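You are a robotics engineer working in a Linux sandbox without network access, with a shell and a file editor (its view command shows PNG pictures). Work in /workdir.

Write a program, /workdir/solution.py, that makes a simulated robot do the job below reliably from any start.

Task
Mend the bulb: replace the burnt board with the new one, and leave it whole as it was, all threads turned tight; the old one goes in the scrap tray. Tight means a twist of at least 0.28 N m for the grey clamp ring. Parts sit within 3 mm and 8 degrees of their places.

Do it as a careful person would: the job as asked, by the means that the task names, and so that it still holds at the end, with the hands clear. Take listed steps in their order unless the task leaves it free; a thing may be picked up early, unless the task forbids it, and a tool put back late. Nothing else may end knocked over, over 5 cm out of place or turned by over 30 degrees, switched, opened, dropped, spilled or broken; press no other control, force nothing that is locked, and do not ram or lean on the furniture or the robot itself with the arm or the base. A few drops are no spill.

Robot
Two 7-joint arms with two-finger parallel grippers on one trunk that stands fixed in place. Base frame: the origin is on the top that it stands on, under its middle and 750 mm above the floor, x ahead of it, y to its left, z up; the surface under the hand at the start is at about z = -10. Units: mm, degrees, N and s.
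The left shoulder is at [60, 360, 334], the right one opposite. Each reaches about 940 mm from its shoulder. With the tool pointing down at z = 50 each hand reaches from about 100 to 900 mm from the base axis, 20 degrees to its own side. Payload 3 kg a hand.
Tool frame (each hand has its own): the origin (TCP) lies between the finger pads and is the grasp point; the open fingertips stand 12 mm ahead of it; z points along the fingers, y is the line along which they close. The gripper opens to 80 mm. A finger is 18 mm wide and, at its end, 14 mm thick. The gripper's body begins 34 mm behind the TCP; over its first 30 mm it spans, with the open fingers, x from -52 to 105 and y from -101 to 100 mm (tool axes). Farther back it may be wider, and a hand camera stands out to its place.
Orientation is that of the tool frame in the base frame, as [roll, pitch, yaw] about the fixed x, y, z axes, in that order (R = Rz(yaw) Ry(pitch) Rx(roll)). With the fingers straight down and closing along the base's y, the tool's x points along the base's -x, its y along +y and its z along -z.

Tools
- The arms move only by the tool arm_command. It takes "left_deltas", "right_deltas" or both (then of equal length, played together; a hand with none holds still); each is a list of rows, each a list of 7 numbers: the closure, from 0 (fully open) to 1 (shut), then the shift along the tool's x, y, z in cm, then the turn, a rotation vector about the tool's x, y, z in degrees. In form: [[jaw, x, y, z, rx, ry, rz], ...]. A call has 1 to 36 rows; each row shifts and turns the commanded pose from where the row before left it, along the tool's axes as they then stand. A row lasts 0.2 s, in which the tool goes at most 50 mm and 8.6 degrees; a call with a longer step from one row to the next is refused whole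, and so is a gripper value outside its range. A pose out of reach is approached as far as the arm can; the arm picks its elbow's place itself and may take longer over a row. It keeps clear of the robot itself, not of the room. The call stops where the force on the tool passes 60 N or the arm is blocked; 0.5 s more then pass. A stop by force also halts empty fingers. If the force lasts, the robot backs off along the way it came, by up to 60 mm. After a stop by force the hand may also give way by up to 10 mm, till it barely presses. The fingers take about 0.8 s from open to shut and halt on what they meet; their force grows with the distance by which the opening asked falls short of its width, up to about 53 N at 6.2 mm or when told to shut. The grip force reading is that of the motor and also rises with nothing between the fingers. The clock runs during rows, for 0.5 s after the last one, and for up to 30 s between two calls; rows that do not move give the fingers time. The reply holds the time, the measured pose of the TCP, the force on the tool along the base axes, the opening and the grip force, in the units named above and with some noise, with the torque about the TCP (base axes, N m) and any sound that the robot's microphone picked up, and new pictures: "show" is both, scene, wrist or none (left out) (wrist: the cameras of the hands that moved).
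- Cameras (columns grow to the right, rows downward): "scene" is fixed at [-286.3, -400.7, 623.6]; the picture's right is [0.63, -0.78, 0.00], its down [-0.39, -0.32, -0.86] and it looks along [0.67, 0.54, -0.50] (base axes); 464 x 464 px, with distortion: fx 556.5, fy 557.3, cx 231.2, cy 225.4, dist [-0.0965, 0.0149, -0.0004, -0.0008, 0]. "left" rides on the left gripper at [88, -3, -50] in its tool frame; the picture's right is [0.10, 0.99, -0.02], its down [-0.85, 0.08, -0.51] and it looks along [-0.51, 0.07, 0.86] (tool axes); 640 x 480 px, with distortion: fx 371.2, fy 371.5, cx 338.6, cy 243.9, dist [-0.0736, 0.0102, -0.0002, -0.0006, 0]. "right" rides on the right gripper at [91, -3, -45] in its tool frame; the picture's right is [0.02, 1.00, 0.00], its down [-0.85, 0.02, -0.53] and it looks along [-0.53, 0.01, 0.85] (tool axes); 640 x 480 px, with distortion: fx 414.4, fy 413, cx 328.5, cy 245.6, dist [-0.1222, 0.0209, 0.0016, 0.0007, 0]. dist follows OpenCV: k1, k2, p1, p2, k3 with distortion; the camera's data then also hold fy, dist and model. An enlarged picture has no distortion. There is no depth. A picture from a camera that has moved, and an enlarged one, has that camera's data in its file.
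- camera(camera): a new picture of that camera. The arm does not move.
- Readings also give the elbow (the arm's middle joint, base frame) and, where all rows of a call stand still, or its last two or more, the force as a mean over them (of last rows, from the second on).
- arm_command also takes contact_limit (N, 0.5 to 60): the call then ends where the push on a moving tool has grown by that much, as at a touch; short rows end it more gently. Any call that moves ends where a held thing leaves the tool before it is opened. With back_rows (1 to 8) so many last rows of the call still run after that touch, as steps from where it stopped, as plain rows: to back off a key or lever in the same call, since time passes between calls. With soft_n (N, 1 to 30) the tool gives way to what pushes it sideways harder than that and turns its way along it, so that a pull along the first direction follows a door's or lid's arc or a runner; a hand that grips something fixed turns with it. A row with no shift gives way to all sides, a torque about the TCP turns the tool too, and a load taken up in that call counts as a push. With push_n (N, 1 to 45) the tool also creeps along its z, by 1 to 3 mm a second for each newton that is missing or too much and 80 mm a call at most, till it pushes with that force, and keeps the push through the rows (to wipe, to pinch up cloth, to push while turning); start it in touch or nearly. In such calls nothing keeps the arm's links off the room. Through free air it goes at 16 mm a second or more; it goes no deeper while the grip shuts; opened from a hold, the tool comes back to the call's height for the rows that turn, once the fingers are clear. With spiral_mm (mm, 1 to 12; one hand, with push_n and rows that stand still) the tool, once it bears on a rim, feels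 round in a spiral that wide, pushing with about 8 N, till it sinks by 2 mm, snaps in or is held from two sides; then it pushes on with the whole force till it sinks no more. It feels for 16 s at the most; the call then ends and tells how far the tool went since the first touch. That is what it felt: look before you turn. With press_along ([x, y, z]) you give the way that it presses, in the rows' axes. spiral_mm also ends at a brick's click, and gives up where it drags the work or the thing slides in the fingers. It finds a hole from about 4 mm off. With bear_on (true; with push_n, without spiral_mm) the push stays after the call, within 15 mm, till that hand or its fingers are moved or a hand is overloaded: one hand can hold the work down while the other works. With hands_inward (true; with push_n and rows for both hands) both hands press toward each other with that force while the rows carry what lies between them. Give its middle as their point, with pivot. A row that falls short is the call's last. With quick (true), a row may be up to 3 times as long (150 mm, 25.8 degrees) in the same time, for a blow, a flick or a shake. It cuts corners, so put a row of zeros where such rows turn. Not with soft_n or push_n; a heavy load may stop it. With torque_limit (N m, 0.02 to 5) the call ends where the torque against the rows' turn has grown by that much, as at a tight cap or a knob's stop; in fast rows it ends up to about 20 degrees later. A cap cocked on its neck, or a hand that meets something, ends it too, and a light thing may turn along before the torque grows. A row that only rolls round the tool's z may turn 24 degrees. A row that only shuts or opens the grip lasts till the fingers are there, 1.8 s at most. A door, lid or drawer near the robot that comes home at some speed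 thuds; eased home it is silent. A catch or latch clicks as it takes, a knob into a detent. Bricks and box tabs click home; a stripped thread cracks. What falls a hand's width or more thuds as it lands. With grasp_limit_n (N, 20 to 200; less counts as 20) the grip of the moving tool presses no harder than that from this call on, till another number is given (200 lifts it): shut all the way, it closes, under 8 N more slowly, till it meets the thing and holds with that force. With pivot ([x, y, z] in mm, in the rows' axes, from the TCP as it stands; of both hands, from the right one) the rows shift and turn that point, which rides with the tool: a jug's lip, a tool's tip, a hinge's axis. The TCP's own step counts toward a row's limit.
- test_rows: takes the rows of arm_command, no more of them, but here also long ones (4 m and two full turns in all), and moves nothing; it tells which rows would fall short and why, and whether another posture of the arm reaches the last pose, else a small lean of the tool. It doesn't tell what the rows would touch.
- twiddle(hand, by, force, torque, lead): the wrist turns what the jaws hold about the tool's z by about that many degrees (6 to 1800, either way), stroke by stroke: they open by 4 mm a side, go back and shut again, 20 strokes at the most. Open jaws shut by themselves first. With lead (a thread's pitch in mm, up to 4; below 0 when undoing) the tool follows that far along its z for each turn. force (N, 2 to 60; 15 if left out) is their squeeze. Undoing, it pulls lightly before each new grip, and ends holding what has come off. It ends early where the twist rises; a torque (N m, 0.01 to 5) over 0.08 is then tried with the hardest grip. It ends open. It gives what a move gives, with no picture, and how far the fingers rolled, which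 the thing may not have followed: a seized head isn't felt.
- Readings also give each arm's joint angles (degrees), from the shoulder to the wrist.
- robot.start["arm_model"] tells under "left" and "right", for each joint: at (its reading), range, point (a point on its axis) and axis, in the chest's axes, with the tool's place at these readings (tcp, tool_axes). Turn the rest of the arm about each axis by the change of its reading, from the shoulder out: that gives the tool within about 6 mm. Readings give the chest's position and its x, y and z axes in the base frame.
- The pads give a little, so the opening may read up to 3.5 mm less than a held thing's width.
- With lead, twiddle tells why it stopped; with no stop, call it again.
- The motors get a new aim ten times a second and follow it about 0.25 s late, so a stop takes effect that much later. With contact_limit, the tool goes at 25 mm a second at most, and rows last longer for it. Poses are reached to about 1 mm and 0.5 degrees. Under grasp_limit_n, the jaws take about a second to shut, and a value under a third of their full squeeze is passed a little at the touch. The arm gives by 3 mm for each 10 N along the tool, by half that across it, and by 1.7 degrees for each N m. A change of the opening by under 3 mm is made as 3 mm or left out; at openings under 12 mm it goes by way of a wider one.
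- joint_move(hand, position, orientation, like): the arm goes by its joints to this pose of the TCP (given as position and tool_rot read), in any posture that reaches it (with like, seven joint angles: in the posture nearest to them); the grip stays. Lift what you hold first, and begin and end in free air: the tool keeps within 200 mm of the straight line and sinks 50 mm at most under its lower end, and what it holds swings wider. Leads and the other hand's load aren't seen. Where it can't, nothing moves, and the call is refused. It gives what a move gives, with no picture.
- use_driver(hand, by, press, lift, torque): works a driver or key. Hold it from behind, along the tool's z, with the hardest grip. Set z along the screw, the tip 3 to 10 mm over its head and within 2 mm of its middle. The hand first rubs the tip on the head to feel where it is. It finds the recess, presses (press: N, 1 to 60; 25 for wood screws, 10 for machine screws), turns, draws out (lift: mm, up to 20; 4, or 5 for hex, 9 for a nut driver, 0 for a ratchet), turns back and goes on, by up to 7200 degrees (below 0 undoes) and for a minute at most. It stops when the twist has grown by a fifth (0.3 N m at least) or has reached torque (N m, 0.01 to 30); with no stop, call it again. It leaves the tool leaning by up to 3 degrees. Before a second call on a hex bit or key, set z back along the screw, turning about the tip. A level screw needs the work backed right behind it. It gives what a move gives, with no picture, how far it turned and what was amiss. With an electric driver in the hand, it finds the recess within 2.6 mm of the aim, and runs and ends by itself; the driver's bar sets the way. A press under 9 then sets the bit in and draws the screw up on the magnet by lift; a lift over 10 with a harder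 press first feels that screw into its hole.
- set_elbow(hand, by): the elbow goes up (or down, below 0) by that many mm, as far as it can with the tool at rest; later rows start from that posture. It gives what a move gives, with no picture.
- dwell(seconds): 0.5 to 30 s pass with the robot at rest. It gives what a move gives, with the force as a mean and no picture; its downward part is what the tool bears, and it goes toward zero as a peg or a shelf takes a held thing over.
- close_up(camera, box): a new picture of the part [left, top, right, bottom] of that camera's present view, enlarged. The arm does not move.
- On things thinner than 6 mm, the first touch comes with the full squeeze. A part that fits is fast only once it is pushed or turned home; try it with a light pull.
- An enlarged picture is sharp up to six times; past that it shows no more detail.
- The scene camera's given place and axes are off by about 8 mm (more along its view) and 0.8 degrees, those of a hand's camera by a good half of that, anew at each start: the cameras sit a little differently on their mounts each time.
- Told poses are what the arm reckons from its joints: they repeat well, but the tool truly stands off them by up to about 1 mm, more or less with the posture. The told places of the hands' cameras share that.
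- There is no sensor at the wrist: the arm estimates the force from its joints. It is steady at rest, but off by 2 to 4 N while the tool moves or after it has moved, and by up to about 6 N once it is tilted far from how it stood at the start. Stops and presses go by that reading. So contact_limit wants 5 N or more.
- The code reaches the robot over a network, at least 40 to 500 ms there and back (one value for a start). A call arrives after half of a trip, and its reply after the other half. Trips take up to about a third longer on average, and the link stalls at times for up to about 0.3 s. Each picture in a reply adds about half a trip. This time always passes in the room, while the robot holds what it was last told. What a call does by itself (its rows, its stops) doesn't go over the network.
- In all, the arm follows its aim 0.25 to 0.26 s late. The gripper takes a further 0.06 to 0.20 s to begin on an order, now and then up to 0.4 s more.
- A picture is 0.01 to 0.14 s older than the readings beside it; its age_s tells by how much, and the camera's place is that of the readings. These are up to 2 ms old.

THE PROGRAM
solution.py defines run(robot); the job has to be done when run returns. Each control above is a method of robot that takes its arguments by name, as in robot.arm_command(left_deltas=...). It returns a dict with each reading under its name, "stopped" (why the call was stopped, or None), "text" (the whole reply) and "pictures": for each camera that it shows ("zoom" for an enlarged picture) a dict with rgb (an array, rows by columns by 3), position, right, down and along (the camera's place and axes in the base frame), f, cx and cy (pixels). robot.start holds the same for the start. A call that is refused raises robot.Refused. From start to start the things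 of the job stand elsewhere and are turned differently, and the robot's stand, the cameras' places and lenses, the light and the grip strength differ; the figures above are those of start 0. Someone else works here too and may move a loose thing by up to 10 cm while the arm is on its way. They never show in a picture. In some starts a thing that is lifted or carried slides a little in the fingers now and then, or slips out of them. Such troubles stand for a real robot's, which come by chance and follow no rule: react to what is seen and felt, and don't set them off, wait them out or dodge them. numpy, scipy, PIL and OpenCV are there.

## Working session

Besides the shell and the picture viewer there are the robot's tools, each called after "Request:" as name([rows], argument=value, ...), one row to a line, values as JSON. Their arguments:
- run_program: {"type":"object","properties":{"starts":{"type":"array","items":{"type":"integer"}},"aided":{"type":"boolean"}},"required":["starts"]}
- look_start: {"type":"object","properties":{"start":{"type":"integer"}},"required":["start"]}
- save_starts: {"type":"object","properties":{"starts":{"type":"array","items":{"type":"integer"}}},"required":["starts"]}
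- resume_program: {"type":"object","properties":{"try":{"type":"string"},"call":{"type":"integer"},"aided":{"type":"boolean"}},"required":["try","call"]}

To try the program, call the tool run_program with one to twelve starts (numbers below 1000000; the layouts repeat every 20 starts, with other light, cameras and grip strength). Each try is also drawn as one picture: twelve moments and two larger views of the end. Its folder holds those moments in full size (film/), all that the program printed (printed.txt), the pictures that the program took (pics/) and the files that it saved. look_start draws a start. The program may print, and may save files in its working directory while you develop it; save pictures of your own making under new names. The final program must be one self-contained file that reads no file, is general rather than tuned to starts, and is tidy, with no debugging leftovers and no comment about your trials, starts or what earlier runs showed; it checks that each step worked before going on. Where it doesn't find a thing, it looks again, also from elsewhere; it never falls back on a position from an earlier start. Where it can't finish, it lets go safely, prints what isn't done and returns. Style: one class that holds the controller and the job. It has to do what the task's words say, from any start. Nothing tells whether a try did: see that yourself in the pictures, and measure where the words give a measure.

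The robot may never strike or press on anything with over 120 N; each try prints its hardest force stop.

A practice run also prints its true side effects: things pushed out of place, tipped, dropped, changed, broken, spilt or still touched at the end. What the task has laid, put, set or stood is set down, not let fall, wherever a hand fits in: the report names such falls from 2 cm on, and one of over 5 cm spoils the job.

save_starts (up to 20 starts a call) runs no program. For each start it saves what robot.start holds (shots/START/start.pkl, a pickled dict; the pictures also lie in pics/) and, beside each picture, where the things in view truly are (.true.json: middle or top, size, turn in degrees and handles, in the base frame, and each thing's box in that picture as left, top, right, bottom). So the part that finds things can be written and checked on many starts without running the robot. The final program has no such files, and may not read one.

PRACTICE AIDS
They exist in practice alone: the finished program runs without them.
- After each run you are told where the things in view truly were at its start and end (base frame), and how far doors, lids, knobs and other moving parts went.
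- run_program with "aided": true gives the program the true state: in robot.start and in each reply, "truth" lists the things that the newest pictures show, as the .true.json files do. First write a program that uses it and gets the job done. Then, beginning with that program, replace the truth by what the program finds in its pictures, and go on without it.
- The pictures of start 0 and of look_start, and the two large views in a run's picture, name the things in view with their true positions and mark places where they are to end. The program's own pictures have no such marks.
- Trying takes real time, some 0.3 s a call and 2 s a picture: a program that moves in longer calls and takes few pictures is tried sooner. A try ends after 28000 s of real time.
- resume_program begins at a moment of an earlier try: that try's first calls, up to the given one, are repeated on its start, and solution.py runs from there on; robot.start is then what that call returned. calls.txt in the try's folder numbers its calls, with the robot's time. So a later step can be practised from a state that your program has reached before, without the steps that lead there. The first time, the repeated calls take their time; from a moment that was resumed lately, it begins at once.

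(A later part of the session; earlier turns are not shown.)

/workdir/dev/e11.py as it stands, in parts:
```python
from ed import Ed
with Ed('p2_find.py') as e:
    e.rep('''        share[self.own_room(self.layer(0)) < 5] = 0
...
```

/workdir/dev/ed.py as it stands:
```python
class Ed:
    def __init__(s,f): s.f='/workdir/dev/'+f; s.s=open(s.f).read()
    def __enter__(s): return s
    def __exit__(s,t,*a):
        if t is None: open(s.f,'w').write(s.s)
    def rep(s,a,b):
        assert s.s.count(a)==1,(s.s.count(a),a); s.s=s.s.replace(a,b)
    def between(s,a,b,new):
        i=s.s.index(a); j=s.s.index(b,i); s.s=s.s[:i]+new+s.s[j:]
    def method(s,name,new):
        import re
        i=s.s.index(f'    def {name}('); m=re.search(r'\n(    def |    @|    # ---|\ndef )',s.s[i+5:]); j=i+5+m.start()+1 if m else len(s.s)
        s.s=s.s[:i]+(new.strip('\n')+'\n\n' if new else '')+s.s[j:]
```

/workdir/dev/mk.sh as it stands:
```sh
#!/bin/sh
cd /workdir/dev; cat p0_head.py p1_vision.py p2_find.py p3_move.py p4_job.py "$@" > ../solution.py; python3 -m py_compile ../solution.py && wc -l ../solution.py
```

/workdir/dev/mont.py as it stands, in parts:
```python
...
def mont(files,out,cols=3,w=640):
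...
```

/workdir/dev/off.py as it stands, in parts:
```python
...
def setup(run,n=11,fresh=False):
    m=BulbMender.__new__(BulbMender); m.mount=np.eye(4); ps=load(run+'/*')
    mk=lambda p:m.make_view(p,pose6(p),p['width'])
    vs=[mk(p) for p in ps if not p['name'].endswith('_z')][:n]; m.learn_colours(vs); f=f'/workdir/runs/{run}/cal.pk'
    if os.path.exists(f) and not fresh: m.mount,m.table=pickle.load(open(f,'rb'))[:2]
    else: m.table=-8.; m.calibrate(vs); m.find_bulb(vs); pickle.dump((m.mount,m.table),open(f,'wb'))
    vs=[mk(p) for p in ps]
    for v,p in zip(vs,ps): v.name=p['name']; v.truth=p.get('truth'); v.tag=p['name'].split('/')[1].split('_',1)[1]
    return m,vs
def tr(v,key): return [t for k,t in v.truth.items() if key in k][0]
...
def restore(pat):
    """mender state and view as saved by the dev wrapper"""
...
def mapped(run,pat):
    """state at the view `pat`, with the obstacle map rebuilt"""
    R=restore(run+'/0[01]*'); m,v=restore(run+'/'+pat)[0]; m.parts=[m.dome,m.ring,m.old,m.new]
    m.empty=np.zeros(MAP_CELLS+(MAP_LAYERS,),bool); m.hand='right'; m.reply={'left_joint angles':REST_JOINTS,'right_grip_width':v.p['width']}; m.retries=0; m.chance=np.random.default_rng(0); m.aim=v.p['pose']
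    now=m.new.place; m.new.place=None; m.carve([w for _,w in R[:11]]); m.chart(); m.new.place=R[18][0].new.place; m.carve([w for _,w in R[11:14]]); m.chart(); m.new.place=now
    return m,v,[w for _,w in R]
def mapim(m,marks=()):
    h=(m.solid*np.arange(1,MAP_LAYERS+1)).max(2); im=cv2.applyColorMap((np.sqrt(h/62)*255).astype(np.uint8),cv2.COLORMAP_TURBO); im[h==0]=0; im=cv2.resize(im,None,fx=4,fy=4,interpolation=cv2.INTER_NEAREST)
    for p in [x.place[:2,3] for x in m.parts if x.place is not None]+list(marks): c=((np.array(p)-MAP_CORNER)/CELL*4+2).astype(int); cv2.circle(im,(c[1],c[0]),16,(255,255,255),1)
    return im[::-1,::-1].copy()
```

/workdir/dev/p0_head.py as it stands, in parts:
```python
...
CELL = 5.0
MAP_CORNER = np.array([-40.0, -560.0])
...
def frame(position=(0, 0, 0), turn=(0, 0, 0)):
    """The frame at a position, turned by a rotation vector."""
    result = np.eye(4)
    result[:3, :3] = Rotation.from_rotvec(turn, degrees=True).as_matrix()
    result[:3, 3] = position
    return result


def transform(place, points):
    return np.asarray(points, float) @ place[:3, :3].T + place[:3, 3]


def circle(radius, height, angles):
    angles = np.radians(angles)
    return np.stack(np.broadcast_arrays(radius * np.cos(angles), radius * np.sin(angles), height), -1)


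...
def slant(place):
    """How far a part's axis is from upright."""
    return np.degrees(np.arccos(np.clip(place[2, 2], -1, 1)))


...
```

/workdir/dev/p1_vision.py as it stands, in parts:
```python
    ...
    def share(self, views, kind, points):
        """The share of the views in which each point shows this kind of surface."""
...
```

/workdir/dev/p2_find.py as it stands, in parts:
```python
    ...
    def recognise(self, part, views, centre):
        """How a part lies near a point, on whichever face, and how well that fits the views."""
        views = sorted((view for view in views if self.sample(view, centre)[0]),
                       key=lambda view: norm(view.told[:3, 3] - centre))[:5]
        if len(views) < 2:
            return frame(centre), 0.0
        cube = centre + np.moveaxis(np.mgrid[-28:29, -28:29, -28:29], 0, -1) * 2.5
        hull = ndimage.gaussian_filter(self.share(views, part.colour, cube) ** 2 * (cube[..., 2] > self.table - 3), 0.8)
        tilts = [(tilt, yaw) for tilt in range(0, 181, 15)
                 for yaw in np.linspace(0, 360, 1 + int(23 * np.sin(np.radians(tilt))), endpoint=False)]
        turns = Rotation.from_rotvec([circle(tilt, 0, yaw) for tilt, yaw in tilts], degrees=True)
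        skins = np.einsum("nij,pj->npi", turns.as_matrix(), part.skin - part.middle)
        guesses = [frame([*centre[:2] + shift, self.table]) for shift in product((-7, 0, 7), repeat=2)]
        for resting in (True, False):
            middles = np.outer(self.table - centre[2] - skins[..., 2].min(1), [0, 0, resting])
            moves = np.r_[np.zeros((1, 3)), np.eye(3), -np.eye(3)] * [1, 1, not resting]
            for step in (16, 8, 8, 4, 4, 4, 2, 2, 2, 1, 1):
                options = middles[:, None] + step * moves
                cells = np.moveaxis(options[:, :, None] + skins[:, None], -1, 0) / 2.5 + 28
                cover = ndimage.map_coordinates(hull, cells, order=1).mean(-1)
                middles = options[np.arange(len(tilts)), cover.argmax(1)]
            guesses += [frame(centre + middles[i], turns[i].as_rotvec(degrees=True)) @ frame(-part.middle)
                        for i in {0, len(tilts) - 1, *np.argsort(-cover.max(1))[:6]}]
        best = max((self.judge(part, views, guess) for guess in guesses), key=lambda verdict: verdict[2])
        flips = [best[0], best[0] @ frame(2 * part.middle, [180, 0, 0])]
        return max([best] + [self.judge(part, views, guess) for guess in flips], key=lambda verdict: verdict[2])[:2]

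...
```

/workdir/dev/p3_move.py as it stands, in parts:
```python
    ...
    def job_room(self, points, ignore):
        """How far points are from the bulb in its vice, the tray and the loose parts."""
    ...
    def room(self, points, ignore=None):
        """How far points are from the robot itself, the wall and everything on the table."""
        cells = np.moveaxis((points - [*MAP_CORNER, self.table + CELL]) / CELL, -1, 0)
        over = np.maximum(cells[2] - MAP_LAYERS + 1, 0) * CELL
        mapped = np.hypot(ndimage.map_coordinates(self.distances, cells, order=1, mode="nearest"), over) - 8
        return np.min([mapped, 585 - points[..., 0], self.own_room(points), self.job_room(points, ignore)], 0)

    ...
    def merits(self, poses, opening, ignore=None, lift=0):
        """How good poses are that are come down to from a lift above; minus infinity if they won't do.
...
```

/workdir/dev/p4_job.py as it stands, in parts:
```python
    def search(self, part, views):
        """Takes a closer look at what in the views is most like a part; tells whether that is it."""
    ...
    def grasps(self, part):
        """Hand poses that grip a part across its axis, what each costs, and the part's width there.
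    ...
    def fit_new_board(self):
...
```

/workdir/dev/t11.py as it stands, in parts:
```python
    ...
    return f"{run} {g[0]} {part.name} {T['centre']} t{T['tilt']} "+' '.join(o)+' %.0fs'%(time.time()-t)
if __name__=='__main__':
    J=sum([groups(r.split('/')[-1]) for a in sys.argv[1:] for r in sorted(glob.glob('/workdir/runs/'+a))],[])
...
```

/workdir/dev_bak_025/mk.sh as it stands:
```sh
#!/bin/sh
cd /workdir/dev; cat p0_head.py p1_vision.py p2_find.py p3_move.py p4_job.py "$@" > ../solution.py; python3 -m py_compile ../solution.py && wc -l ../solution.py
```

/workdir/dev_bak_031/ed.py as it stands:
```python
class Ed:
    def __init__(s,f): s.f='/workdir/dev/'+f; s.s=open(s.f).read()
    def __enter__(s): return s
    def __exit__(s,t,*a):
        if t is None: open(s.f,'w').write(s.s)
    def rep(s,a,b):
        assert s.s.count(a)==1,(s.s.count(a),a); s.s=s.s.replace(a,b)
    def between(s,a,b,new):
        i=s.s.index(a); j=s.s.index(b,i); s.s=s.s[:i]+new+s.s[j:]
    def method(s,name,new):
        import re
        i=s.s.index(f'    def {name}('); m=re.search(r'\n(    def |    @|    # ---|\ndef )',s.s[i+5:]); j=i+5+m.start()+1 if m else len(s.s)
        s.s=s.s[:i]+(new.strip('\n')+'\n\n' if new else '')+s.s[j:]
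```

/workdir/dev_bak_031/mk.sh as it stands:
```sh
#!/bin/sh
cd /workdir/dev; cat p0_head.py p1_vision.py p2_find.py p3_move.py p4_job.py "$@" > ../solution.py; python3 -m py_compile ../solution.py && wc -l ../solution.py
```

View /workdir/pics/m.png

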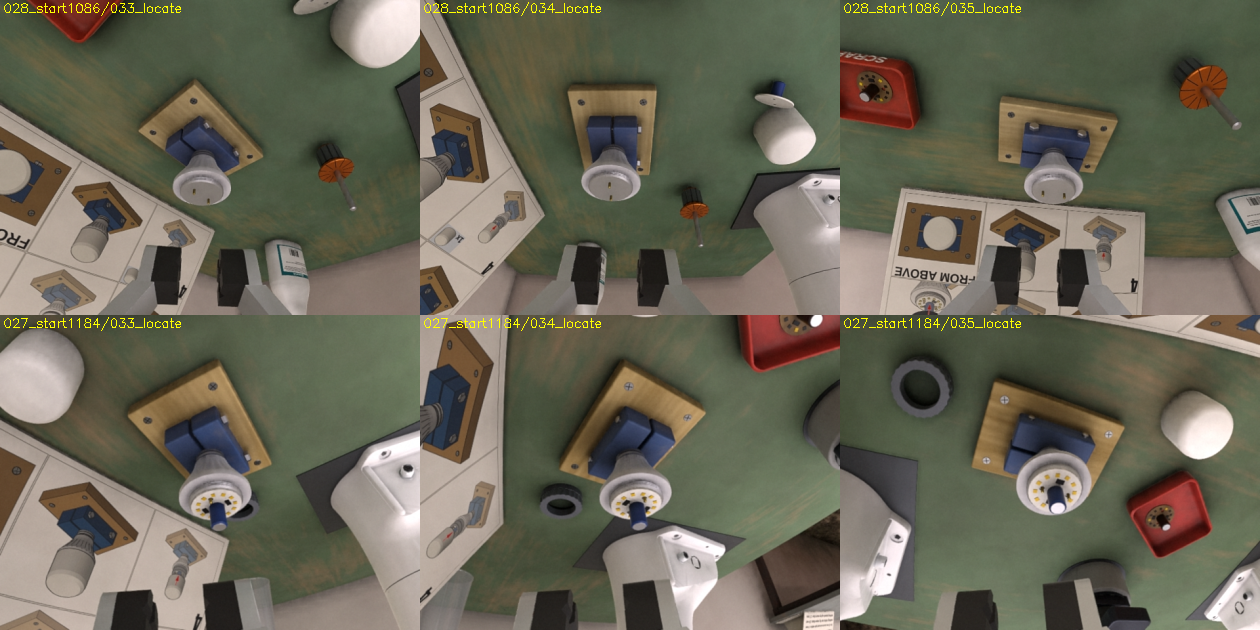

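```bash
cd /workdir/dev && cat > t12.py <<'E'
from off import *
run='027_start1184'
m,v,_=mapped(run,'035*'); vs=[w for _,w in restore(run+'/03[345]*')]
print(m.bulb[:3,3],m.size,[(p.name,None if p.place is None else p.place[:3,3]) for p in m.parts],tr(v,'new board'))
j=m.judge
def judge(part,views,g):
    r=j(part,views,g); sk=transform(r[0],part.skin); print(g[:3,3],round(slant(g)),'->',r[0][:3,3],round(slant(r[0])),'%.2f %.1f hover %.1f'%(r[1],r[2],m.job_room(sk,part).min())); return r
m.judge=judge
m.recognise(m.new,vs,m.bulb[:3,3]+[0,0,20])
for z in (5.6,8,10): judge(m.new,vs,m.bulb@frame([0,0,z]))
E
python3 t12.py; grep -m6 -A0 "RECOGNISE 3[5-9]\|RECOGNISE 4" ../runs/027_start1184/log.txt | cut -c1-150; cat ../runs/027_start1184/printed.txt
```

```text
[213.83 137.78  82.65] 1.0103081796825102 [('dome', array([280.5 ,   0.69,  -0.77])), ('clamp ring', array([239.71, 260.43,  -0.4 ])), ('burnt board', array([149.07, -37.13,   3.67])), ('new board', None)] {'name': 'new board', 'centre': [214.0, 138.0, 98.0], 'size': [40.0, 40.0, 21.0], 'yaw': 85.0, 'tilt': 0, 'foot_top_z': [88.0, 109.0]}
[206.83 130.78  -1.09] 0 -> [208.73 132.01  -0.33] 10 0.00 0.0 hover -30.9
[206.83 137.78  -1.09] 0 -> [206.21 136.51  -1.64] 4 0.00 0.0 hover -30.0
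[206.83 144.78  -1.09] 0 -> [206.11 144.73   0.98] 4 0.00 0.0 hover -29.1
[213.83 130.78  -1.09] 0 -> [213.78 130.08   2.  ] 7 0.00 0.0 hover -30.3
[213.83 137.78  -1.09] 0 -> [214.07 139.45  -0.08] 1 0.00 0.0 hover -30.8
[213.83 144.78  -1.09] 0 -> [215.97 144.55  -0.13] 2 0.00 0.0 hover -30.4
[220.83 130.78  -1.09] 0 -> [219.46 130.74  -4.07] 3 0.00 0.0 hover -31.3
[220.83 137.78  -1.09] 0 -> [218.58 139.2   -1.78] 1 0.00 0.0 hover -31.3
[220.83 144.78  -1.09] 0 -> [218.85 142.97   0.82] 1 0.00 0.0 hover -30.8
[213.83 137.78  -1.09] 0 -> [214.07 139.45  -0.08] 1 0.00 0.0 hover -30.8
[212.5  118.54  18.62] 105 -> [211.75 115.82  19.73] 103 0.00 0.0 hover -24.2
[195.17 115.35  18.63] 105 -> [196.98 113.97  23.08] 108 0.00 0.0 hover -25.3
[209.15 121.54  18.62] 105 -> [210.29 121.06  17.51] 104 0.00 0.0 hover -25.2
[213.83 137.78  20.13] 180 -> [212.73 135.85  16.57] 173 0.00 0.0 hover -31.2
[208.08 113.54  18.84] 90 -> [207.1  113.75  21.98] 92 0.00 0.0 hover -25.6
[212.57 111.54  18.84] 90 -> [211.82 112.7   18.88] 81 0.00 0.0 hover -24.2
[214.13 111.6   18.92] 90 -> [214.99 112.68  20.41] 83 0.00 0.0 hover -23.7
[213.83 139.78  76.04] 0 -> [212.82 140.56  78.88] 10 0.00 0.0 hover -8.9
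[211.83 135.48  73.46] 30 -> [211.42 135.35  73.43] 34 0.00 0.0 hover -11.2
[215.48 135.19  73.46] 30 -> [212.93 134.95  74.13] 32 0.00 0.0 hover -10.4
[211.67 137.05  72.35] 60 -> [211.24 137.31  71.61] 58 0.00 0.0 hover -15.1
[217.23 135.35  76.35] 60 -> [218.75 135.7   78.02] 67 0.00 0.0 hover -16.9
[213.83 137.78  85.26] 180 -> [214.48 138.3   86.84] 175 0.00 0.0 hover -16.8
[212.21 137.41  71.15] 45 -> [212.36 139.22  70.53] 43 0.00 0.0 hover -13.8
[212.78 137.41  70.15] 45 -> [213.59 137.12  68.87] 46 0.00 0.0 hover -15.5
[208.73 132.01  -0.33] 10 -> [208.79 132.14  -0.43] 10 0.00 0.0 hover -30.9
[205.75 133.89  20.59] 170 -> [203.78 133.2   21.28] 170 0.00 0.0 hover -30.7
[213.83 137.78  88.25] 0 -> [214.2  138.43  88.31] 1 0.85 183.4 hover -0.3
[213.83 137.78  90.65] 0 -> [214.2  138.43  88.31] 1 0.85 182.6 hover -0.3
[213.83 137.78  92.65] 0 -> [214.2  138.43  88.31] 1 0.85 183.3 hover -0.3
far RECOGNISE 35 new board [215.  135.   93.9] [213.4 140.2  85.3] ax[ -0.8   2.  -57.3] yaw0.1 q 0.52 TRUE [214.0, 138.0] [88.0, 109.0] tilt0 yaw85.0
far RECOGNISE 35 new board [280.   10.   23.9] [274.3   0.3  34.4] ax[-24.1  26.9 -44.5] yaw61.4 q 0.31 TRUE [214.0, 138.0] [88.0, 109.0] tilt0 yaw85.
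far RECOGNISE 35 new board [375.  365.   23.9] [371.6 324.1  21.9] ax[  8.6 -12.  -55.4] yaw1.0 q 0.29 TRUE [214.0, 138.0] [88.0, 109.0] tilt0 yaw85.0
far RECOGNISE 35 new board [315.  320.   13.9] [313.2 336.7  24.7] ax[ 42.3 -32.4 -21. ] yaw79.8 q 0.39 TRUE [214.0, 138.0] [88.0, 109.0] tilt0 yaw85.
far RECOGNISE 35 new board [370.  140.   23.9] [366.8 122.2  58.1] ax[-26.4 -14.1 -48.9] yaw-116.1 q 0.38 TRUE [214.0, 138.0] [88.0, 109.0] tilt0 yaw8
far RECOGNISE 35 new board [360.   45.   13.9] [346.4  71.4  29.7] ax[55.6 13.3  3.3] yaw-64.4 q 0.39 TRUE [214.0, 138.0] [88.0, 109.0] tilt0 yaw85.0
the new board slipped out of the fingers / OK real 538 s
```

```bash
cd /workdir/dev && cat > e12.py <<'E'
from ed import Ed
with Ed('p2_find.py') as e:
    e.rep('''        hull = ndimage.gaussian_filter(self.share(views, part.colour, cube) ** 2 * (cube[..., 2] > self.table - 3), 0.8)
''','''        room = np.minimum(self.job_room(cube, part), cube[..., 2] - self.table)
        hull = ndimage.gaussian_filter(self.share(views, part.colour, cube) ** 2 * (room > -3), 0.8)
        floor = max((cube[28, 28, :, 2] - room[28, 28])[abs(room[28, 28]) < 1.5], default=self.table)
''')
    e.rep("frame([*centre[:2] + shift, self.table])","frame([*centre[:2] + shift, floor])")
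E
python3 e12.py; time python3 t11.py '027_start1184' '028*' '027_start10[47]*'
```

```text
027_start1184 033_locate new board [214.0, 138.0, 98.0] t0 [0.85] 0.21 0.34 0.27 0.27 0.26 0.39 [0.85] 17s
028_start1005 019_locate dome [284.0, 247.0, 25.0] t90 [0.38] 0.36 0.26 0.32 0.30 0.22 0.20 0.30 10s
028_start1030 022_locate clamp ring [342.0, 273.0, 98.0] t0 [0.62] 0.12 [0.62] 9s
028_start1049 019_locate dome [323.0, 32.0, 103.0] t0 [0.92] 0.23 [0.90] 0.21 0.19 0.21 0.10 [0.92] 10s
028_start1049 043_sweep burnt board [342.0, -180.0, 4.0] t125 [0.66] 0.25 0.18 0.00 0.22 0.12 0.16 0.12 33s
028_start1083 033_locate new board [328.0, 54.0, 8.0] t125 [0.40] 0.43 0.33 0.37 0.30 0.33 0.29 0.33 24s
028_start1086 033_locate new board [185.0, 106.0, 7.0] t125 0.22 0.34 0.24 0.30 0.24 0.26 0.27 0.34 21s
028_start1086 042_sweep new board [185.0, 106.0, 7.0] t125 0.23 0.38 0.29 [0.82] 0.21 0.44 0.17 0.38 31s
028_start1115 036_locate clamp ring [144.0, 101.0, -1.0] t0 [0.59] 0.26 0.11 8s
028_start1146 024_locate burnt board [351.0, 35.0, 7.0] t0 [0.66] 0.00 0.25 0.00 0.14 0.16 0.00 0.13 16s
028_start1163 019_locate dome [67.0, 180.0, 20.0] t0 0.36 0.36 [0.00] 0.38 0.33 0.42 0.25 0.33 9s
028_start1163 031_sweep dome [67.0, 180.0, 20.0] t0 [0.66] 0.19 0.36 0.34 0.34 0.00 0.20 0.50 15s
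027_start1049 024_locate burnt board [130.0, -133.0, 3.0] t0 0.23 0.23 [0.00] 0.14 0.27 0.00 0.00 0.14 12s
027_start1049 036_sweep burnt board [130.0, -133.0, 3.0] t0 [0.35] 0.26 0.13 0.15 0.29 0.17 0.22 0.11 31s
027_start1071 033_locate new board [348.0, -48.0, 3.0] t0 [0.73] 0.37 0.27 0.28 0.26 0.52 0.24 0.37 15s
real	2m48.207s
user	5m16.704s
sys	0m4.017s
```

```bash
cd /workdir/dev && ./mk.sh wrap.py; df -h /workdir | tail -1
```

```text
1523 ../solution.py
/dev/vda        252G  6.4G   75G   8% /
```

Request:
run_program(starts=[55,56,57,58,59,60,1049,1083,1086,1104,1132,1198], aided=true)

```text
start 55: the program ran to its end; ended at 629 s after 370 calls; force stops 0; side effects: none; picture: runs/035_start55/film.png
truly, at the start (base frame, mm): new board middle [185.0, 50.0, 2.0], turned -121.0 degrees; white bulb dome middle [314.0, 143.0, 102.0], turned -86.0 degrees; scrap tray top [405.0, 21.0, -6.0], turned -96.0 degrees; spray bottle middle [588.0, -208.0, 125.0], turned 151.0 degrees; frosted plastic cup middle [407.0, 533.0, 54.0], turned -28.0 degrees; leaflet middle [575.0, 181.0, 124.0], turned -87.0 degrees
truly, at the end (base frame, mm): white bulb dome middle [314.0, 143.0, 102.0], turned -86.0 degrees; burnt board middle [395.0, 24.0, 5.0], turned -96.0 degrees; scrap tray top [405.0, 21.0, -6.0], turned -96.0 degrees; scrap tray middle [405.0, 21.0, 2.0], turned -96.0 degrees; leaflet middle [575.0, 181.0, 124.0], turned -87.0 degrees; spray bottle middle [588.0, -208.0, 125.0], turned 151.0 degrees
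the hand finds no free way x3 / OK real 823 s

start 56: the program ran to its end; ended at 579 s after 364 calls; force stops 0; side effects: none; picture: runs/035_start56/film.png
truly, at the start (base frame, mm): new board middle [350.0, -62.0, 6.0], turned 2.0 degrees; white bulb dome middle [233.0, 148.0, 102.0], turned -90.0 degrees; scrap tray top [182.0, -143.0, -1.0], turned 17.0 degrees; leaflet middle [395.0, 194.0, 118.0], turned -96.0 degrees; scrap tray middle [182.0, -143.0, 7.0], turned 17.0 degrees
truly, at the end (base frame, mm): white bulb dome middle [233.0, 148.0, 102.0], turned -89.0 degrees; burnt board middle [182.0, -138.0, 10.0], turned -29.0 degrees; scrap tray top [182.0, -143.0, -1.0], turned 17.0 degrees; leaflet middle [395.0, 194.0, 118.0], turned -96.0 degrees; scrap tray middle [182.0, -143.0, 7.0], turned 17.0 degrees
OK real 763 s

start 57: the program ran to its end; ended at 499 s after 298 calls; force stops 0; side effects: none; picture: runs/035_start57/film.png
truly, at the start (base frame, mm): new board middle [267.0, 104.0, 9.0], turned 14.0 degrees; white bulb dome middle [331.0, 192.0, 99.0], turned -95.0 degrees; scrap tray top [330.0, -80.0, 4.0], turned -106.0 degrees; leaflet middle [562.0, 241.0, 139.0], turned -102.0 degrees; frosted plastic cup middle [515.0, -262.0, 62.0], turned -45.0 degrees; copper armature middle [369.0, 347.0, 50.0], turned -100.0 degrees; spray bottle middle [418.0, 648.0, 134.0], turned 136.0 degrees; scrap tray middle [330.0, -80.0, 12.0], turned -106.0 degrees
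truly, at the end (base frame, mm): new board middle [332.0, 193.0, 92.0], turned 84.0 degrees; white bulb dome middle [331.0, 192.0, 99.0], turned -94.0 degrees; burnt board middle [331.0, -79.0, 14.0], turned -96.0 degrees; scrap tray top [330.0, -80.0, 4.0], turned -106.0 degrees; scrap tray middle [330.0, -80.0, 12.0], turned -106.0 degrees; leaflet middle [562.0, 241.0, 139.0], turned -102.0 degrees; frosted plastic cup middle [515.0, -262.0, 62.0], turned -45.0 degrees
OK real 704 s

start 58: the program ran to its end; ended at 596 s after 341 calls; force stops 0; side effects: none; picture: runs/035_start58/film.png
truly, at the start (base frame, mm): new board middle [235.0, -100.0, 3.0], turned -179.0 degrees; white bulb dome middle [245.0, 66.0, 95.0], turned -90.0 degrees; scrap tray top [259.0, -235.0, -4.0], turned -90.0 degrees; leaflet middle [430.0, 79.0, 129.0], turned -100.0 degrees; spray bottle middle [402.0, -440.0, 127.0], turned -34.0 degrees; frosted plastic cup middle [265.0, 444.0, 55.0], turned -164.0 degrees
truly, at the end (base frame, mm): white bulb dome middle [245.0, 66.0, 95.0], turned -90.0 degrees; burnt board middle [262.0, -234.0, 7.0], turned 170.0 degrees; scrap tray top [259.0, -235.0, -4.0], turned -90.0 degrees; leaflet middle [430.0, 79.0, 129.0], turned -100.0 degrees; scrap tray middle [259.0, -235.0, 4.0], turned -90.0 degrees
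OK real 803 s

start 59: the program ran to its end; ended at 506 s after 295 calls; force stops 0; side effects: none; picture: runs/035_start59/film.png
truly, at the start (base frame, mm): new board middle [204.0, -117.0, 4.0], turned -104.0 degrees; white bulb dome middle [326.0, 74.0, 100.0], turned -86.0 degrees; scrap tray top [394.0, -65.0, -3.0], turned -75.0 degrees; leaflet middle [575.0, 142.0, 135.0], turned -85.0 degrees; copper armature middle [422.0, -262.0, 46.0], turned 93.0 degrees; scrap tray middle [394.0, -65.0, 5.0], turned -75.0 degrees
truly, at the end (base frame, mm): white bulb dome middle [326.0, 74.0, 100.0], turned -86.0 degrees; burnt board middle [384.0, -68.0, 8.0], turned -85.0 degrees; scrap tray top [394.0, -65.0, -3.0], turned -75.0 degrees; scrap tray middle [394.0, -65.0, 5.0], turned -75.0 degrees; leaflet middle [575.0, 142.0, 135.0], turned -85.0 degrees; copper armature middle [422.0, -262.0, 46.0], turned 93.0 degrees
OK real 653 s

start 60: the program ran to its end; ended at 689 s after 379 calls; force stops 0; side effects: none; picture: runs/035_start60/film.png
truly, at the start (base frame, mm): new board middle [219.0, -33.0, 1.0], turned -15.0 degrees; white bulb dome middle [348.0, 76.0, 99.0], turned -89.0 degrees; scrap tray top [368.0, -128.0, -6.0], turned -81.0 degrees; leaflet middle [561.0, 184.0, 123.0], turned -98.0 degrees; copper armature middle [441.0, 562.0, 49.0], turned -155.0 degrees
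truly, at the end (base frame, mm): white bulb dome middle [348.0, 76.0, 99.0], turned -93.0 degrees; burnt board middle [369.0, -127.0, 5.0], turned -86.0 degrees; scrap tray top [368.0, -128.0, -6.0], turned -81.0 degrees; leaflet middle [561.0, 184.0, 123.0], turned -98.0 degrees; scrap tray middle [368.0, -128.0, 3.0], turned -81.0 degrees
the new board slipped out of the fingers / OK real 852 s

start 1049: the program ran to its end; ended at 1160 s after 589 calls; force stops 0; side effects: led board old was dropped, not set down; picture: runs/035_start1049/film.png
truly, at the start (base frame, mm): new board middle [342.0, -104.0, 3.0], turned 141.0 degrees; white bulb dome middle [323.0, 33.0, 101.0], turned -95.0 degrees; scrap tray top [314.0, -274.0, -4.0], turned -88.0 degrees; spray bottle middle [571.0, -379.0, 127.0], turned -40.0 degrees; leaflet middle [554.0, 119.0, 121.0], turned -83.0 degrees; scrap tray middle [314.0, -274.0, 3.0], turned -88.0 degrees
truly, at the end (base frame, mm): new board middle [342.0, -104.0, 3.0], turned 141.0 degrees; grey clamp ring middle [179.0, -40.0, 1.0], turned 146.0 degrees; white bulb dome middle [200.0, 140.0, 17.0], turned -65.0 degrees; burnt board middle [328.0, -255.0, 7.0], turned -109.0 degrees; scrap tray top [316.0, -288.0, -4.0], turned -91.0 degrees; scrap tray middle [316.0, -288.0, 3.0], turned -91.0 degrees; spray bottle middle [571.0, -379.0, 127.0], turned -40.0 degrees; leaflet middle [554.0, 119.0, 121.0], turned -83.0 degrees
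the burnt board slipped out of the fingers / the burnt board is not to be seen x5 / Not done: put the burnt board in the scrap tray; f real 1458 s

start 1083: the program ran to its end; ended at 638 s after 346 calls; force stops 0; side effects: none; picture: runs/035_start1083/film.png
truly, at the start (base frame, mm): new board middle [363.0, -131.0, 8.0], turned 66.0 degrees; white bulb dome middle [342.0, 142.0, 97.0], turned -96.0 degrees; scrap tray top [355.0, -24.0, 2.0], turned -93.0 degrees; leaflet middle [615.0, 197.0, 131.0], turned -99.0 degrees; spray bottle middle [520.0, 572.0, 133.0], turned -67.0 degrees
truly, at the end (base frame, mm): white bulb dome middle [342.0, 142.0, 97.0], turned -75.0 degrees; burnt board middle [355.0, -24.0, 12.0], turned -96.0 degrees; scrap tray top [355.0, -26.0, 2.0], turned -93.0 degrees; scrap tray middle [355.0, -26.0, 10.0], turned -93.0 degrees; leaflet middle [615.0, 197.0, 131.0], turned -99.0 degrees
the new board slipped out of the fingers / OK real 843 s

start 1086: the program ran to its end; ended at 1025 s after 473 calls; force stops 0; side effects: none; picture: runs/035_start1086/film.png
truly, at the start (base frame, mm): new board middle [263.0, 64.0, 7.0], turned -37.0 degrees; white bulb dome middle [374.0, 157.0, 108.0], turned -96.0 degrees; scrap tray top [313.0, -57.0, 0.0], turned -99.0 degrees; spray bottle middle [491.0, 534.0, 130.0], turned 102.0 degrees; copper armature middle [266.0, 287.0, 48.0], turned 71.0 degrees; frosted plastic cup middle [504.0, -303.0, 58.0], turned 137.0 degrees; leaflet middle [632.0, 117.0, 139.0], turned -95.0 degrees; scrap tray middle [313.0, -57.0, 8.0], turned -99.0 degrees
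truly, at the end (base frame, mm): white bulb dome middle [374.0, 157.0, 108.0], turned -100.0 degrees; burnt board middle [313.0, -57.0, 11.0], turned -95.0 degrees; scrap tray top [313.0, -60.0, 0.0], turned -96.0 degrees; scrap tray middle [313.0, -60.0, 8.0], turned -96.0 degrees; leaflet middle [632.0, 117.0, 139.0], turned -95.0 degrees; copper armature middle [266.0, 287.0, 48.0], turned 71.0 degrees
the new board slipped out of the fingers / OK real 1228 s

start 1104: the program ran to its end; ended at 547 s after 319 calls; force stops 0; side effects: none; picture: runs/035_start1104/film.png
truly, at the start (base frame, mm): new board middle [135.0, 184.0, 10.0], turned 162.0 degrees; white bulb dome middle [214.0, 138.0, 106.0], turned -93.0 degrees; scrap tray top [158.0, -46.0, 3.0], turned -131.0 degrees; leaflet middle [432.0, 144.0, 135.0], turned -80.0 degrees; frosted plastic cup middle [358.0, 568.0, 62.0], turned 117.0 degrees; copper armature middle [213.0, 504.0, 53.0], turned -25.0 degrees
truly, at the end (base frame, mm): new board middle [213.0, 137.0, 98.0], turned 87.0 degrees; grey clamp ring middle [279.0, 489.0, 8.0], turned -77.0 degrees; white bulb dome middle [281.0, 0.0, 23.0], turned -114.0 degrees; burnt board middle [150.0, -37.0, 14.0], turned 6.0 degrees; scrap tray top [158.0, -46.0, 3.0], turned -131.0 degrees; copper armature middle [213.0, 504.0, 53.0], turned -25.0 degrees; frosted plastic cup middle [358.0, 568.0, 62.0], turned 117.0 degrees; leaflet middle [432.0, 144.0, 135.0], turned -80.0 degrees
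the clamp ring slipped out of the fingers / the clamp ring is not to be seen / the hand finds no free way x4 / Not done: screw the clamp ring tight; snap the dom real 800 s

start 1132: the program ran to its end; ended at 2676 s after 1183 calls; force stops 0; side effects: none; picture: runs/035_start1132/film.png
truly, at the start (base frame, mm): new board middle [215.0, 12.0, 7.0], turned 19.0 degrees; white bulb dome middle [201.0, 126.0, 96.0], turned -85.0 degrees; scrap tray top [168.0, -100.0, 1.0], turned 43.0 degrees; leaflet middle [415.0, 111.0, 121.0], turned -91.0 degrees; copper armature middle [239.0, 460.0, 53.0], turned 163.0 degrees
truly, at the end (base frame, mm): new board middle [201.0, 126.0, 89.0], turned -85.0 degrees; grey clamp ring middle [201.0, 126.0, 82.0], turned -132.0 degrees; white bulb dome middle [258.0, 260.0, 20.0], turned 109.0 degrees; burnt board middle [169.0, -95.0, 11.0], turned -45.0 degrees; scrap tray top [168.0, -99.0, 1.0], turned 43.0 degrees; leaflet middle [415.0, 111.0, 121.0], turned -91.0 degrees; copper armature middle [239.0, 460.0, 53.0], turned 163.0 degrees; scrap tray middle [168.0, -99.0, 8.0], turned 43.0 degrees
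the dome slipped out of the fingers / the hand finds no free way / the dome could not be stood upright x4 / Not done: snap the dome on; take the hand away real 2490 s

start 1198: the program ran to its end; ended at 1693 s after 787 calls; force stops 0; side effects: none; picture: runs/035_start1198/film.png
truly, at the start (base frame, mm): new board middle [235.0, -100.0, 3.0], turned -179.0 degrees; white bulb dome middle [245.0, 66.0, 95.0], turned -90.0 degrees; scrap tray top [259.0, -235.0, -4.0], turned -90.0 degrees; leaflet middle [430.0, 79.0, 129.0], turned -100.0 degrees; scrap tray middle [259.0, -235.0, 4.0], turned -90.0 degrees; copper armature middle [577.0, 407.0, 50.0], turned -29.0 degrees
truly, at the end (base frame, mm): white bulb dome middle [245.0, 66.0, 95.0], turned -92.0 degrees; burnt board middle [268.0, -231.0, 7.0], turned -91.0 degrees; scrap tray top [260.0, -235.0, -4.0], turned -90.0 degrees; leaflet middle [430.0, 79.0, 129.0], turned -100.0 degrees; scrap tray middle [260.0, -235.0, 4.0], turned -90.0 degrees
the burnt board is not seen in the scrap tray / the new board slipped out of the fingers / the new board is not to be seen x3 / OK real 2015 s
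```

```bash
cd /workdir/runs && grep -B4 -A7 "Mishap" 035_start60/log.txt | sed -E 's/ q \[[^]]*\]//; s/head pan[^]]*\]//' | cut -c1-190 | head -14; grep "NEAR" 035_start60/log.txt | cut -c1-170; echo; grep -v "^   #" 035_start55/log.txt | grep -B3 -A3 "Mishap" | cut -c1-170
```

```text
   #202 t370.1 n4 [219.5, -33.0, 55.8] [-179.9, -0.1, -160.2] F [0.8, -1.7, -1.8] Mz -0.33 w 11.2 64.7
   #203 set_elbow 13.487088006347676 [29.9, -200.1, 616.8] -> [69.2, -214.1, 625.9] [219.6, -33.1, 55.8] 11.2 63.9 1.3999999999999773 None
   #205 t375.4 n19 [317.9, 50.8, 128.3] [180.0, -0.1, -79.1] F [-0.3, -1.7, -0.5] Mz -0.08 w 0.0 49.0 stopped in row 15 (right hand): the held thing left the tool; the commanded pose is now 
APPROACH failed 1 of 3 fit_new_board
Mishap: the new board slipped out of the fingers
   #206 t376.6 n1 [317.6, 50.8, 128.2] [-179.9, -0.1, -79.0] F [0.0, -2.1, -0.8] Mz -0.15 w 16.1 0.1 grasp_l200
   #207 t378.5 n6 [317.6, 50.0, 173.0] [-179.9, -0.1, -79.0] F [0.8, -1.7, 0.4] Mz -0.28 w 16.1 0.1
   #209 t381.0 n7 [330.1, 32.9, 217.9] [-179.8, 0.1, -59.9] F [0.0, -1.5, 0.4] Mz -0.06 w 16.1 0.0
APPROACH look_around [330.3  32.8 217.9 120.    0.    0. ] 153/400 clear 28 slack 95
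   #212 t386.0 n18 [250.9, 24.3, 206.2] [180.0, 14.8, -159.9] F [1.3, -1.8, 3.8] Mz 0.2 w 16.1 0.2
APPROACH look_around [251.1  24.6 205.5  20.  -15.    0. ] 153/400 clear 60 slack 41
   #215 t389.8 n12 [344.7, 40.2, 217.3] [179.6, -14.9, 160.1] F [-0.3, -2.3, -0.5] Mz -0.31 w 16.1 0.1
NEAR RECOGNISE 17 new board [219.5 -32.9   2.8] [219.1 -32.6  -8.8] ax[ 0.  -0.2 57.3] yaw-0.0 q 0.98 TRUE [219.0, -33.0] [-10.0, 12.0] tilt0 yaw-15.0
NEAR RECOGNISE 38 new board [275.9  47.3   2.5] [276.2  47.4  -8.6] ax[-0.1 -0.5 57.3] yaw0.0 q 0.97 TRUE [276.0, 48.0] [-10.0, 12.0] tilt0 yaw65.0

SEARCH [189.9 231.   76.   -0.   30.    0. ] [127.4 239.9  37.4 100.  -20.    0. ] 15 3 0.3s
SEARCH [189.9 231.   76.   -0.   30.    0. ] [127.4 239.9  37.4 100.  -20.    0. ] 6 3 0.1s
APPROACH failed 2 of 931 pick_up
Mishap: the hand finds no free way
APPROACH failed 0 of 931 pick_up
Mishap: the hand finds no free way
APPROACH failed 0 of 931 pick_up
Mishap: the hand finds no free way
SEARCH [189.9 231.  200.   -0.   30.    0. ] [127.4 239.9  35.5 100.   -5.    0. ] 15 5 0.6s
SEARCH [189.9 231.  200.   -0.   30.    0. ] [127.4 239.9  35.5 100.   -5.    0. ] 6 3 0.8s
SEARCH [189.9 231.  200.   -0.   30.    0. ] [127.4 239.9  36.3 100.  -10.    0. ] 15 3 0.1s
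```

```bash
cd /workdir/runs && grep "APPROACH park" 035_start55/log.txt; awk '/STEP fit_ring/{f=1} f{print} /HELD/&&f{exit}' 035_start55/log.txt | sed -E 's/head pan[^]]*\]//' | cut -c1-200 | grep -v SEARCH | head -48
```

```text
APPROACH park [300.4 300.2  19.1  30.   -0.5   0. ] 1090/6375 clear 40 slack 50
APPROACH park [200.  200.    6.  120.    0.1   0. ] 929/6375 clear 29 slack 116
APPROACH park [220.2  19.7   8.8 120.  -24.8   0. ] 3630/27472 clear 46 slack 63
STEP fit_ring call 178
   #179 t305.6 n1 [313.8, 142.9, 138.8] [180.0, -0.1, -101.7] F [1.1, 1.1, -0.2] Mz -0.04 w 75.0 0.1 q [38, 21, 24, 124, -14, 37, -5] grasp_l200
   #181 t307.4 n5 [199.2, 201.2, 139.2] [179.9, 0.1, -70.1] F [4.0, -0.1, 1.0] Mz 0.02 w 75.0 0.0 q [44, 24, 32, 120, -20, 39, -20]
   #182 t312.4 n22 [199.6, 200.8, 36.4] [179.9, 0.2, -70.2] F [0.5, 0.4, 2.2] Mz 0.02 w 75.0 0.2 q [50, 37, 24, 118, -29, 30, -13] contact14
   #183 set_elbow 11.791414784831886 [196.1, -145.0, 538.9] -> [165.9, -136.1, 546.0] [199.7, 200.9, 36.6] 75.0 0.0 q [59, 35, 15, 119, -18, 27, -21] 1.1000000000000227 None
APPROACH pick_up [199.5 200.5   7.3 110.    0.    0. ] 126/931 clear 46 slack 124
CONFIRM 35 clamp ring None was [199.5 200.4  -9. ] sup 0.00 TRUE [128.0, 240.0] [-9.0, 8.0] tilt0 yaw-92.0
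   #186 t316.5 n10 [225.6, 179.8, 213.5] [-179.9, 0.0, -59.9] F [-0.9, 2.0, 0.3] Mz -0.06 w 75.0 0.1 q [49, 12, 24, 122, -7, 46, -42]
APPROACH look_around [225.6 180.5 213.6 120.    0.    0. ] 125/400 clear 72 slack 113
   #189 t321.0 n18 [251.6, 261.4, 199.1] [179.9, 15.0, 40.0] F [-0.4, 1.0, 1.6] Mz 0.12 w 75.0 0.0 q [43, 38, 35, 88, -13, 71, -140]
APPROACH look_around [252.  261.1 199.2 220.  -15.    0. ] 125/400 clear 55 slack 10
   #192 t328.9 n35 [175.9, 178.2, 273.5] [179.9, -0.1, -159.9] F [0.1, 0.7, 1.0] Mz 0.04 w 75.0 0.0 q [47, 4, 30, 122, -2, 53, 59]
   #193 t330.1 n3 [175.2, 178.5, 213.6] [180.0, -0.1, -159.9] F [1.1, -0.1, 0.2] Mz 0.16 w 75.0 0.2 q [48, 10, 30, 125, -7, 45, 62]
APPROACH look_around [175.3 178.2 213.6  20.    0.    0. ] 125/400 clear 27 slack 32
far RECOGNISE 38 clamp ring [130.  235.    5.9] [127.3 239.9  -9.6] ax[-0.3  0.4 57.3] yaw-0.0 q 0.59 TRUE [128.0, 240.0] [-9.0, 8.0] tilt0 yaw-92.0
far RECOGNISE 38 clamp ring [395.  565.    5.9] [395.  565.    5.9] ax[ 0.   0.  57.3] yaw0.0 q 0.00 TRUE [128.0, 240.0] [-9.0, 8.0] tilt0 yaw-92.0
far RECOGNISE 38 clamp ring [315.   50.   -4.1] [310.3  69.    4.9] ax[ 13.6 -36.7  41.8] yaw51.9 q 0.11 TRUE [128.0, 240.0] [-9.0, 8.0] tilt0 yaw-92.0
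far RECOGNISE 38 clamp ring [313.2 143.   97. ] [323.  154.9 107. ] ax[-51.4  25.1  -4. ] yaw57.0 q 0.08 TRUE [128.0, 240.0] [-9.0, 8.0] tilt0 yaw-92.0
   #196 t343.3 n8 [252.8, 206.2, 269.7] [179.9, 3.8, -110.3] F [0.8, 0.4, -0.2] Mz 0.02 w 75.0 0.0 q [43, 11, 29, 115, -7, 50, 6]
   #197 t350.9 n35 [156.7, 227.1, 126.6] [-180.0, 13.0, -85.0] F [1.7, 0.2, 1.8] Mz 0.07 w 75.0 0.0 q [49, 25, 28, 126, -21, 20, 0] contact14
   #198 t353.1 n8 [137.7, 230.7, 99.5] [179.8, 15.0, -80.0] F [1.1, -1.6, 1.7] Mz -0.02 w 75.0 0.1 q [52, 29, 27, 126, -25, 14, -1] contact14
   #199 set_elbow 10.0 [166.1, -163.9, 573.1] -> [139.9, -157.9, 577.7] [137.5, 230.8, 99.0] 75.0 0.0 q [61, 27, 19, 126, -11, 13, -11] 1.099999999999966 None
APPROACH look_around [138.  230.8  98.  100.  -15.    0. ] 44/400 clear 25 slack 109
   #202 t358.3 n16 [202.8, 251.8, 173.4] [-179.7, 14.9, -0.1] F [0.6, -1.5, -0.7] Mz -0.1 w 75.0 0.1 q [33, 35, 44, 105, -12, 52, -98]
   #203 set_elbow 20.659696779152 [218.9, -183.9, 558.0] -> [164.0, -166.9, 576.0] [203.1, 251.9, 173.5] 75.0 0.1 q [53, 28, 22, 106, 5, 51, -109] 1.3000000000000114 None
APPROACH look_around [202.7 252.6 172.9 180.  -15.    0. ] 44/400 clear 45 slack 52
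   #206 t367.6 n35 [190.3, 232.7, 393.4] [-180.0, -26.8, -167.6] F [3.0, 1.6, 0.5] Mz 0.03 w 75.0 0.0 q [61, 17, 10, 86, 19, 90, 56]
   #207 t368.8 n3 [189.9, 230.9, 393.9] [-179.9, -30.0, 179.8] F [1.8, 0.8, -0.1] Mz 0.06 w 75.0 0.0 q [60, 14, 9, 92, 25, 85, 65]
   #208 t376.4 n35 [190.0, 230.8, 219.1] [-179.9, -30.1, 179.8] F [0.3, -1.2, 4.6] Mz -0.02 w 75.0 0.1 q [62, 23, 8, 105, 27, 65, 56] contact14
   #209 t383.0 n30 [190.6, 231.2, 75.3] [-179.9, -30.0, 179.9] F [1.4, 0.4, 3.4] Mz 0.05 w 75.0 0.1 q [62, 37, 9, 105, 28, 52, 49] contact14
APPROACH look_around [189.4 230.9  76.8   0.   30.    0. ] 44/400 clear 51 slack 22
NEAR RECOGNISE 41 clamp ring [127.2 239.9  -0.8] [127.5 239.9  -9.8] ax[-0.2 -0.1 57.3] yaw0.0 q 0.68 TRUE [128.0, 240.0] [-9.0, 8.0] tilt0 yaw-92.0
   #211 t388.3 n1 [190.6, 231.2, 75.4] [-179.9, -30.0, 179.9] F [1.4, 0.4, 3.3] Mz 0.04 w 75.0 0.0 q [62, 37, 9, 105, 28, 52, 49] grasp_l200
   #212 test right hand would fall short: row 6, 7, 8, 9 (row 6: the arm would meet the robot's body; short by 13.0 mm and 3.0 degrees; no clear posture reaches the last pose from here; it does with t
   #213 test right hand would fall short: row 4, 5, 6, 7, 8 (row 4: the arm would meet the robot's body; short by 9.0 mm and 3.0 degrees; no clear posture reaches the last pose from here; it does with
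   #214 test right hand would fall short: row 7, 8, 9, 10 (row 7: the arm would meet the robot's body; short by 7.0 mm and 1.0 degrees; no clear posture reaches the last pose from here; it does with t
   #215 test right hand would fall short: row 6, 7, 8, 9 (row 6: the arm would meet the robot's body; short by 11.0 mm and 3.0 degrees; no clear posture reaches the last pose from here; it does with t
APPROACH failed 2 of 931 pick_up
Mishap: the hand finds no free way
   #216 t391.0 n1 [190.6, 231.2, 75.3] [-179.9, -30.0, 179.9] F [1.5, 0.5, 3.4] Mz 0.05 w 79.8 0.1 q [62, 37, 9, 105, 28, 52, 49] grasp_l200
   #217 t392.8 n6 [190.5, 231.1, 119.7] [-179.9, -30.0, 179.9] F [1.5, 0.5, -0.3] Mz -0.1 w 79.8 0.0 q [62, 32, 9, 106, 28, 55, 51]
   #218 t393.8 n1 [190.5, 231.1, 119.6] [-179.9, -30.0, 179.9] F [1.7, 0.4, -0.3] Mz -0.11 w 72.8 0.2 q [62, 32, 9, 106, 28, 55, 51] grasp_l200
APPROACH failed 0 of 931 pick_up
Mishap: the hand finds no free way
   #219 t394.9 n1 [190.5, 231.0, 120.0] [-179.9, -30.0, 179.9] F [2.1, -0.2, 0.7] Mz -0.14 w 79.8 0.1 q [62, 32, 9, 106, 28, 55, 51] grasp_l200
   #220 t396.7 n6 [190.0, 231.0, 165.5] [-179.9, -30.0, 179.9] F [2.7, 0.8, -0.1] Mz -0.11 w 79.8 0.1 q [61, 27, 9, 106, 27, 60, 54]
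   #221 t397.7 n1 [190.0, 231.0, 165.4] [-179.9, -30.0, 179.9] F [2.7, 0.7, -0.1] Mz -0.11 w 70.8 0.1 q [61, 27, 9, 106, 27, 60, 54] grasp_l200
APPROACH failed 0 of 931 pick_up
```

```bash
cd /workdir/runs && python3 - <<'E'
import glob,re,numpy as np
n=0
for f in sorted(glob.glob('0[1-3][0-9]_start*/log.txt')):
    if int(f[:3])<19: continue
    L=[l for l in open(f) if not l.startswith('   #')]; n+=1; step=None
    for i,l in enumerate(L):
        if l.startswith('STEP'): step=l.split()[1]
        if l.startswith('CONFIRM') and (L[i-1].startswith(('APPROACH pick_up','APPROACH look_around'))):
            m=re.search(r'CONFIRM \d+ (.*?) (None|\[).*was \[(.*?)\].*TRUE \[(.*?)\].*tilt(\d+)',l)
            if m and int(m[5])<10:
                a=np.array(m[3].split(),float)[:2]; b=np.array(m[4].split(','),float)
                if np.linalg.norm(a-b)>12 or m[2]=='None': 
                    nx=[x for x in L[i:i+40] if 'RECOGNISE' in x and m[1] in x]
                    if nx: b=np.array(re.search(r'TRUE \[(.*?)\]',nx[0])[1].split(','),float)
                    print(f[:-8],step,m[1],a.round(),b,round(np.linalg.norm(a-b)))
print(n)
E
```

```text
022_start10 fit_ring clamp ring [180. 141.] [180. 141.] 0
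022_start8 fit_new_board new board [275.  36.] [317.  83.] 63
025_start13 fit_ring clamp ring [260. 281.] [272. 374.] 94
025_start15 fit_ring clamp ring [200. 200.] [215. 293.] 94
025_start16 fit_new_board new board [350. -63.] [ 333. -158.] 97
025_start18 fit_new_board new board [234. -99.] [174. -37.] 86
026_start41 fit_dome dome [220. 101.] [166. 161.] 81
026_start46 fit_ring clamp ring [220. 200.] [181. 237.] 54
026_start47 fit_ring clamp ring [260. 200.] [265. 282.] 83
027_start1049 fit_new_board new board [ 342. -104.] [ 366. -118.] 28
027_start1071 fit_new_board new board [349. -48.] [ 386. -130.] 90
028_start1146 fit_ring clamp ring [220. 200.] [232. 128.] 73
035_start1083 fit_dome dome [181. 141.] [127. 137.] 54
035_start55 fit_ring clamp ring [200. 200.] [128. 240.] 82
035_start58 fit_new_board new board [ 235. -100.] [ 148. -128.] 91
62
```

```bash
cd /workdir/dev && cat > t13.py <<'E'
from off import *
from multiprocessing import Pool
import re
def job(run):
    f=sorted(glob.glob(f'/workdir/runs/{run}/*fit_new_board.pkl'))[0].split('/')[-1][:-4]
    m,v,_=mapped(run,f); home={p.name:p.place for p in m.parts}
    im=mapim(m); out=[]
    X,Y=np.meshgrid(np.arange(60,541,20),np.arange(-400,521,20),indexing='ij'); P=np.c_[X.ravel(),Y.ravel(),np.full(X.size,m.table)]
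    for part in (m.new,m.ring,m.dome):
        here=part.place[:3,3]; d=norm(P[:,:2]-here[:2],axis=1); part.place=None
        free=m.room(P+[0,0,8])>part.radius-6; res=np.full(len(P),-1)
        for i in np.flatnonzero(free&((d<100)|(part is m.ring)&FULL)):
            part.place=frame(P[i]); poses,c,w=m.grasps(part); res[i]=9
            for m.retries in (0,3,5):
                sel=poses[::3] if m.retries==0 else poses
                if np.isfinite(m.merits(sel,min(w+22-2*m.retries,80),part,20+.5*part.height)).any(): res[i]=m.retries; break
        part.place=None; s=free&(d<100)&(d>25)
        out.append(f"{part.name} {here[:2].round()} hard {np.mean(res[s]>0):.2f} none {np.mean(res[s]==9):.2f}")
        if part is m.ring:
            for p,r in zip(P,res):
                if r>=0: c=((p[:2]-MAP_CORNER)/CELL*4+2).astype(int); cv2.circle(im,(im.shape[1]-1-c[1],im.shape[0]-1-c[0]),4,{0:(0,160,0),3:(0,255,255),5:(0,128,255),9:(255,0,255)}[r],-1)
    cv2.putText(im,run,(5,20),0,.7,(255,255,255),1)
    return run+' '+' | '.join(out),im
FULL=sys.argv[1]=='full'
if __name__=='__main__':
    runs=[r.split('/')[-1] for a in sys.argv[2:] for r in sorted(glob.glob('/workdir/runs/'+a))]; ims=[]
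    for l,im in Pool(2).imap(job,runs): print(l); ims.append(im)
    mont(ims,'/workdir/pics/m.png',2,700)
E
time python3 t13.py full '035_start5[5-8]'
```

```text
035_start55 new board [185.  50.] hard 0.00 none 0.00 | clamp ring [199. 200.] hard 0.02 none 0.00 | dome [301. 301.] hard 0.00 none 0.00
035_start56 new board [350. -63.] hard 0.04 none 0.00 | clamp ring [240. 280.] hard 0.36 none 0.00 | dome [180.   1.] hard 0.02 none 0.00
035_start57 new board [267. 104.] hard 0.02 none 0.00 | clamp ring [220. 240.] hard 0.02 none 0.00 | dome [201. -20.] hard 0.00 none 0.00
035_start58 new board [ 234. -100.] hard 0.21 none 0.00 | clamp ring [140. 159.] hard 0.11 none 0.00 | dome [240. 220.] hard 0.00 none 0.00
real	0m54.599s
user	1m45.527s
sys	0m1.797s
```

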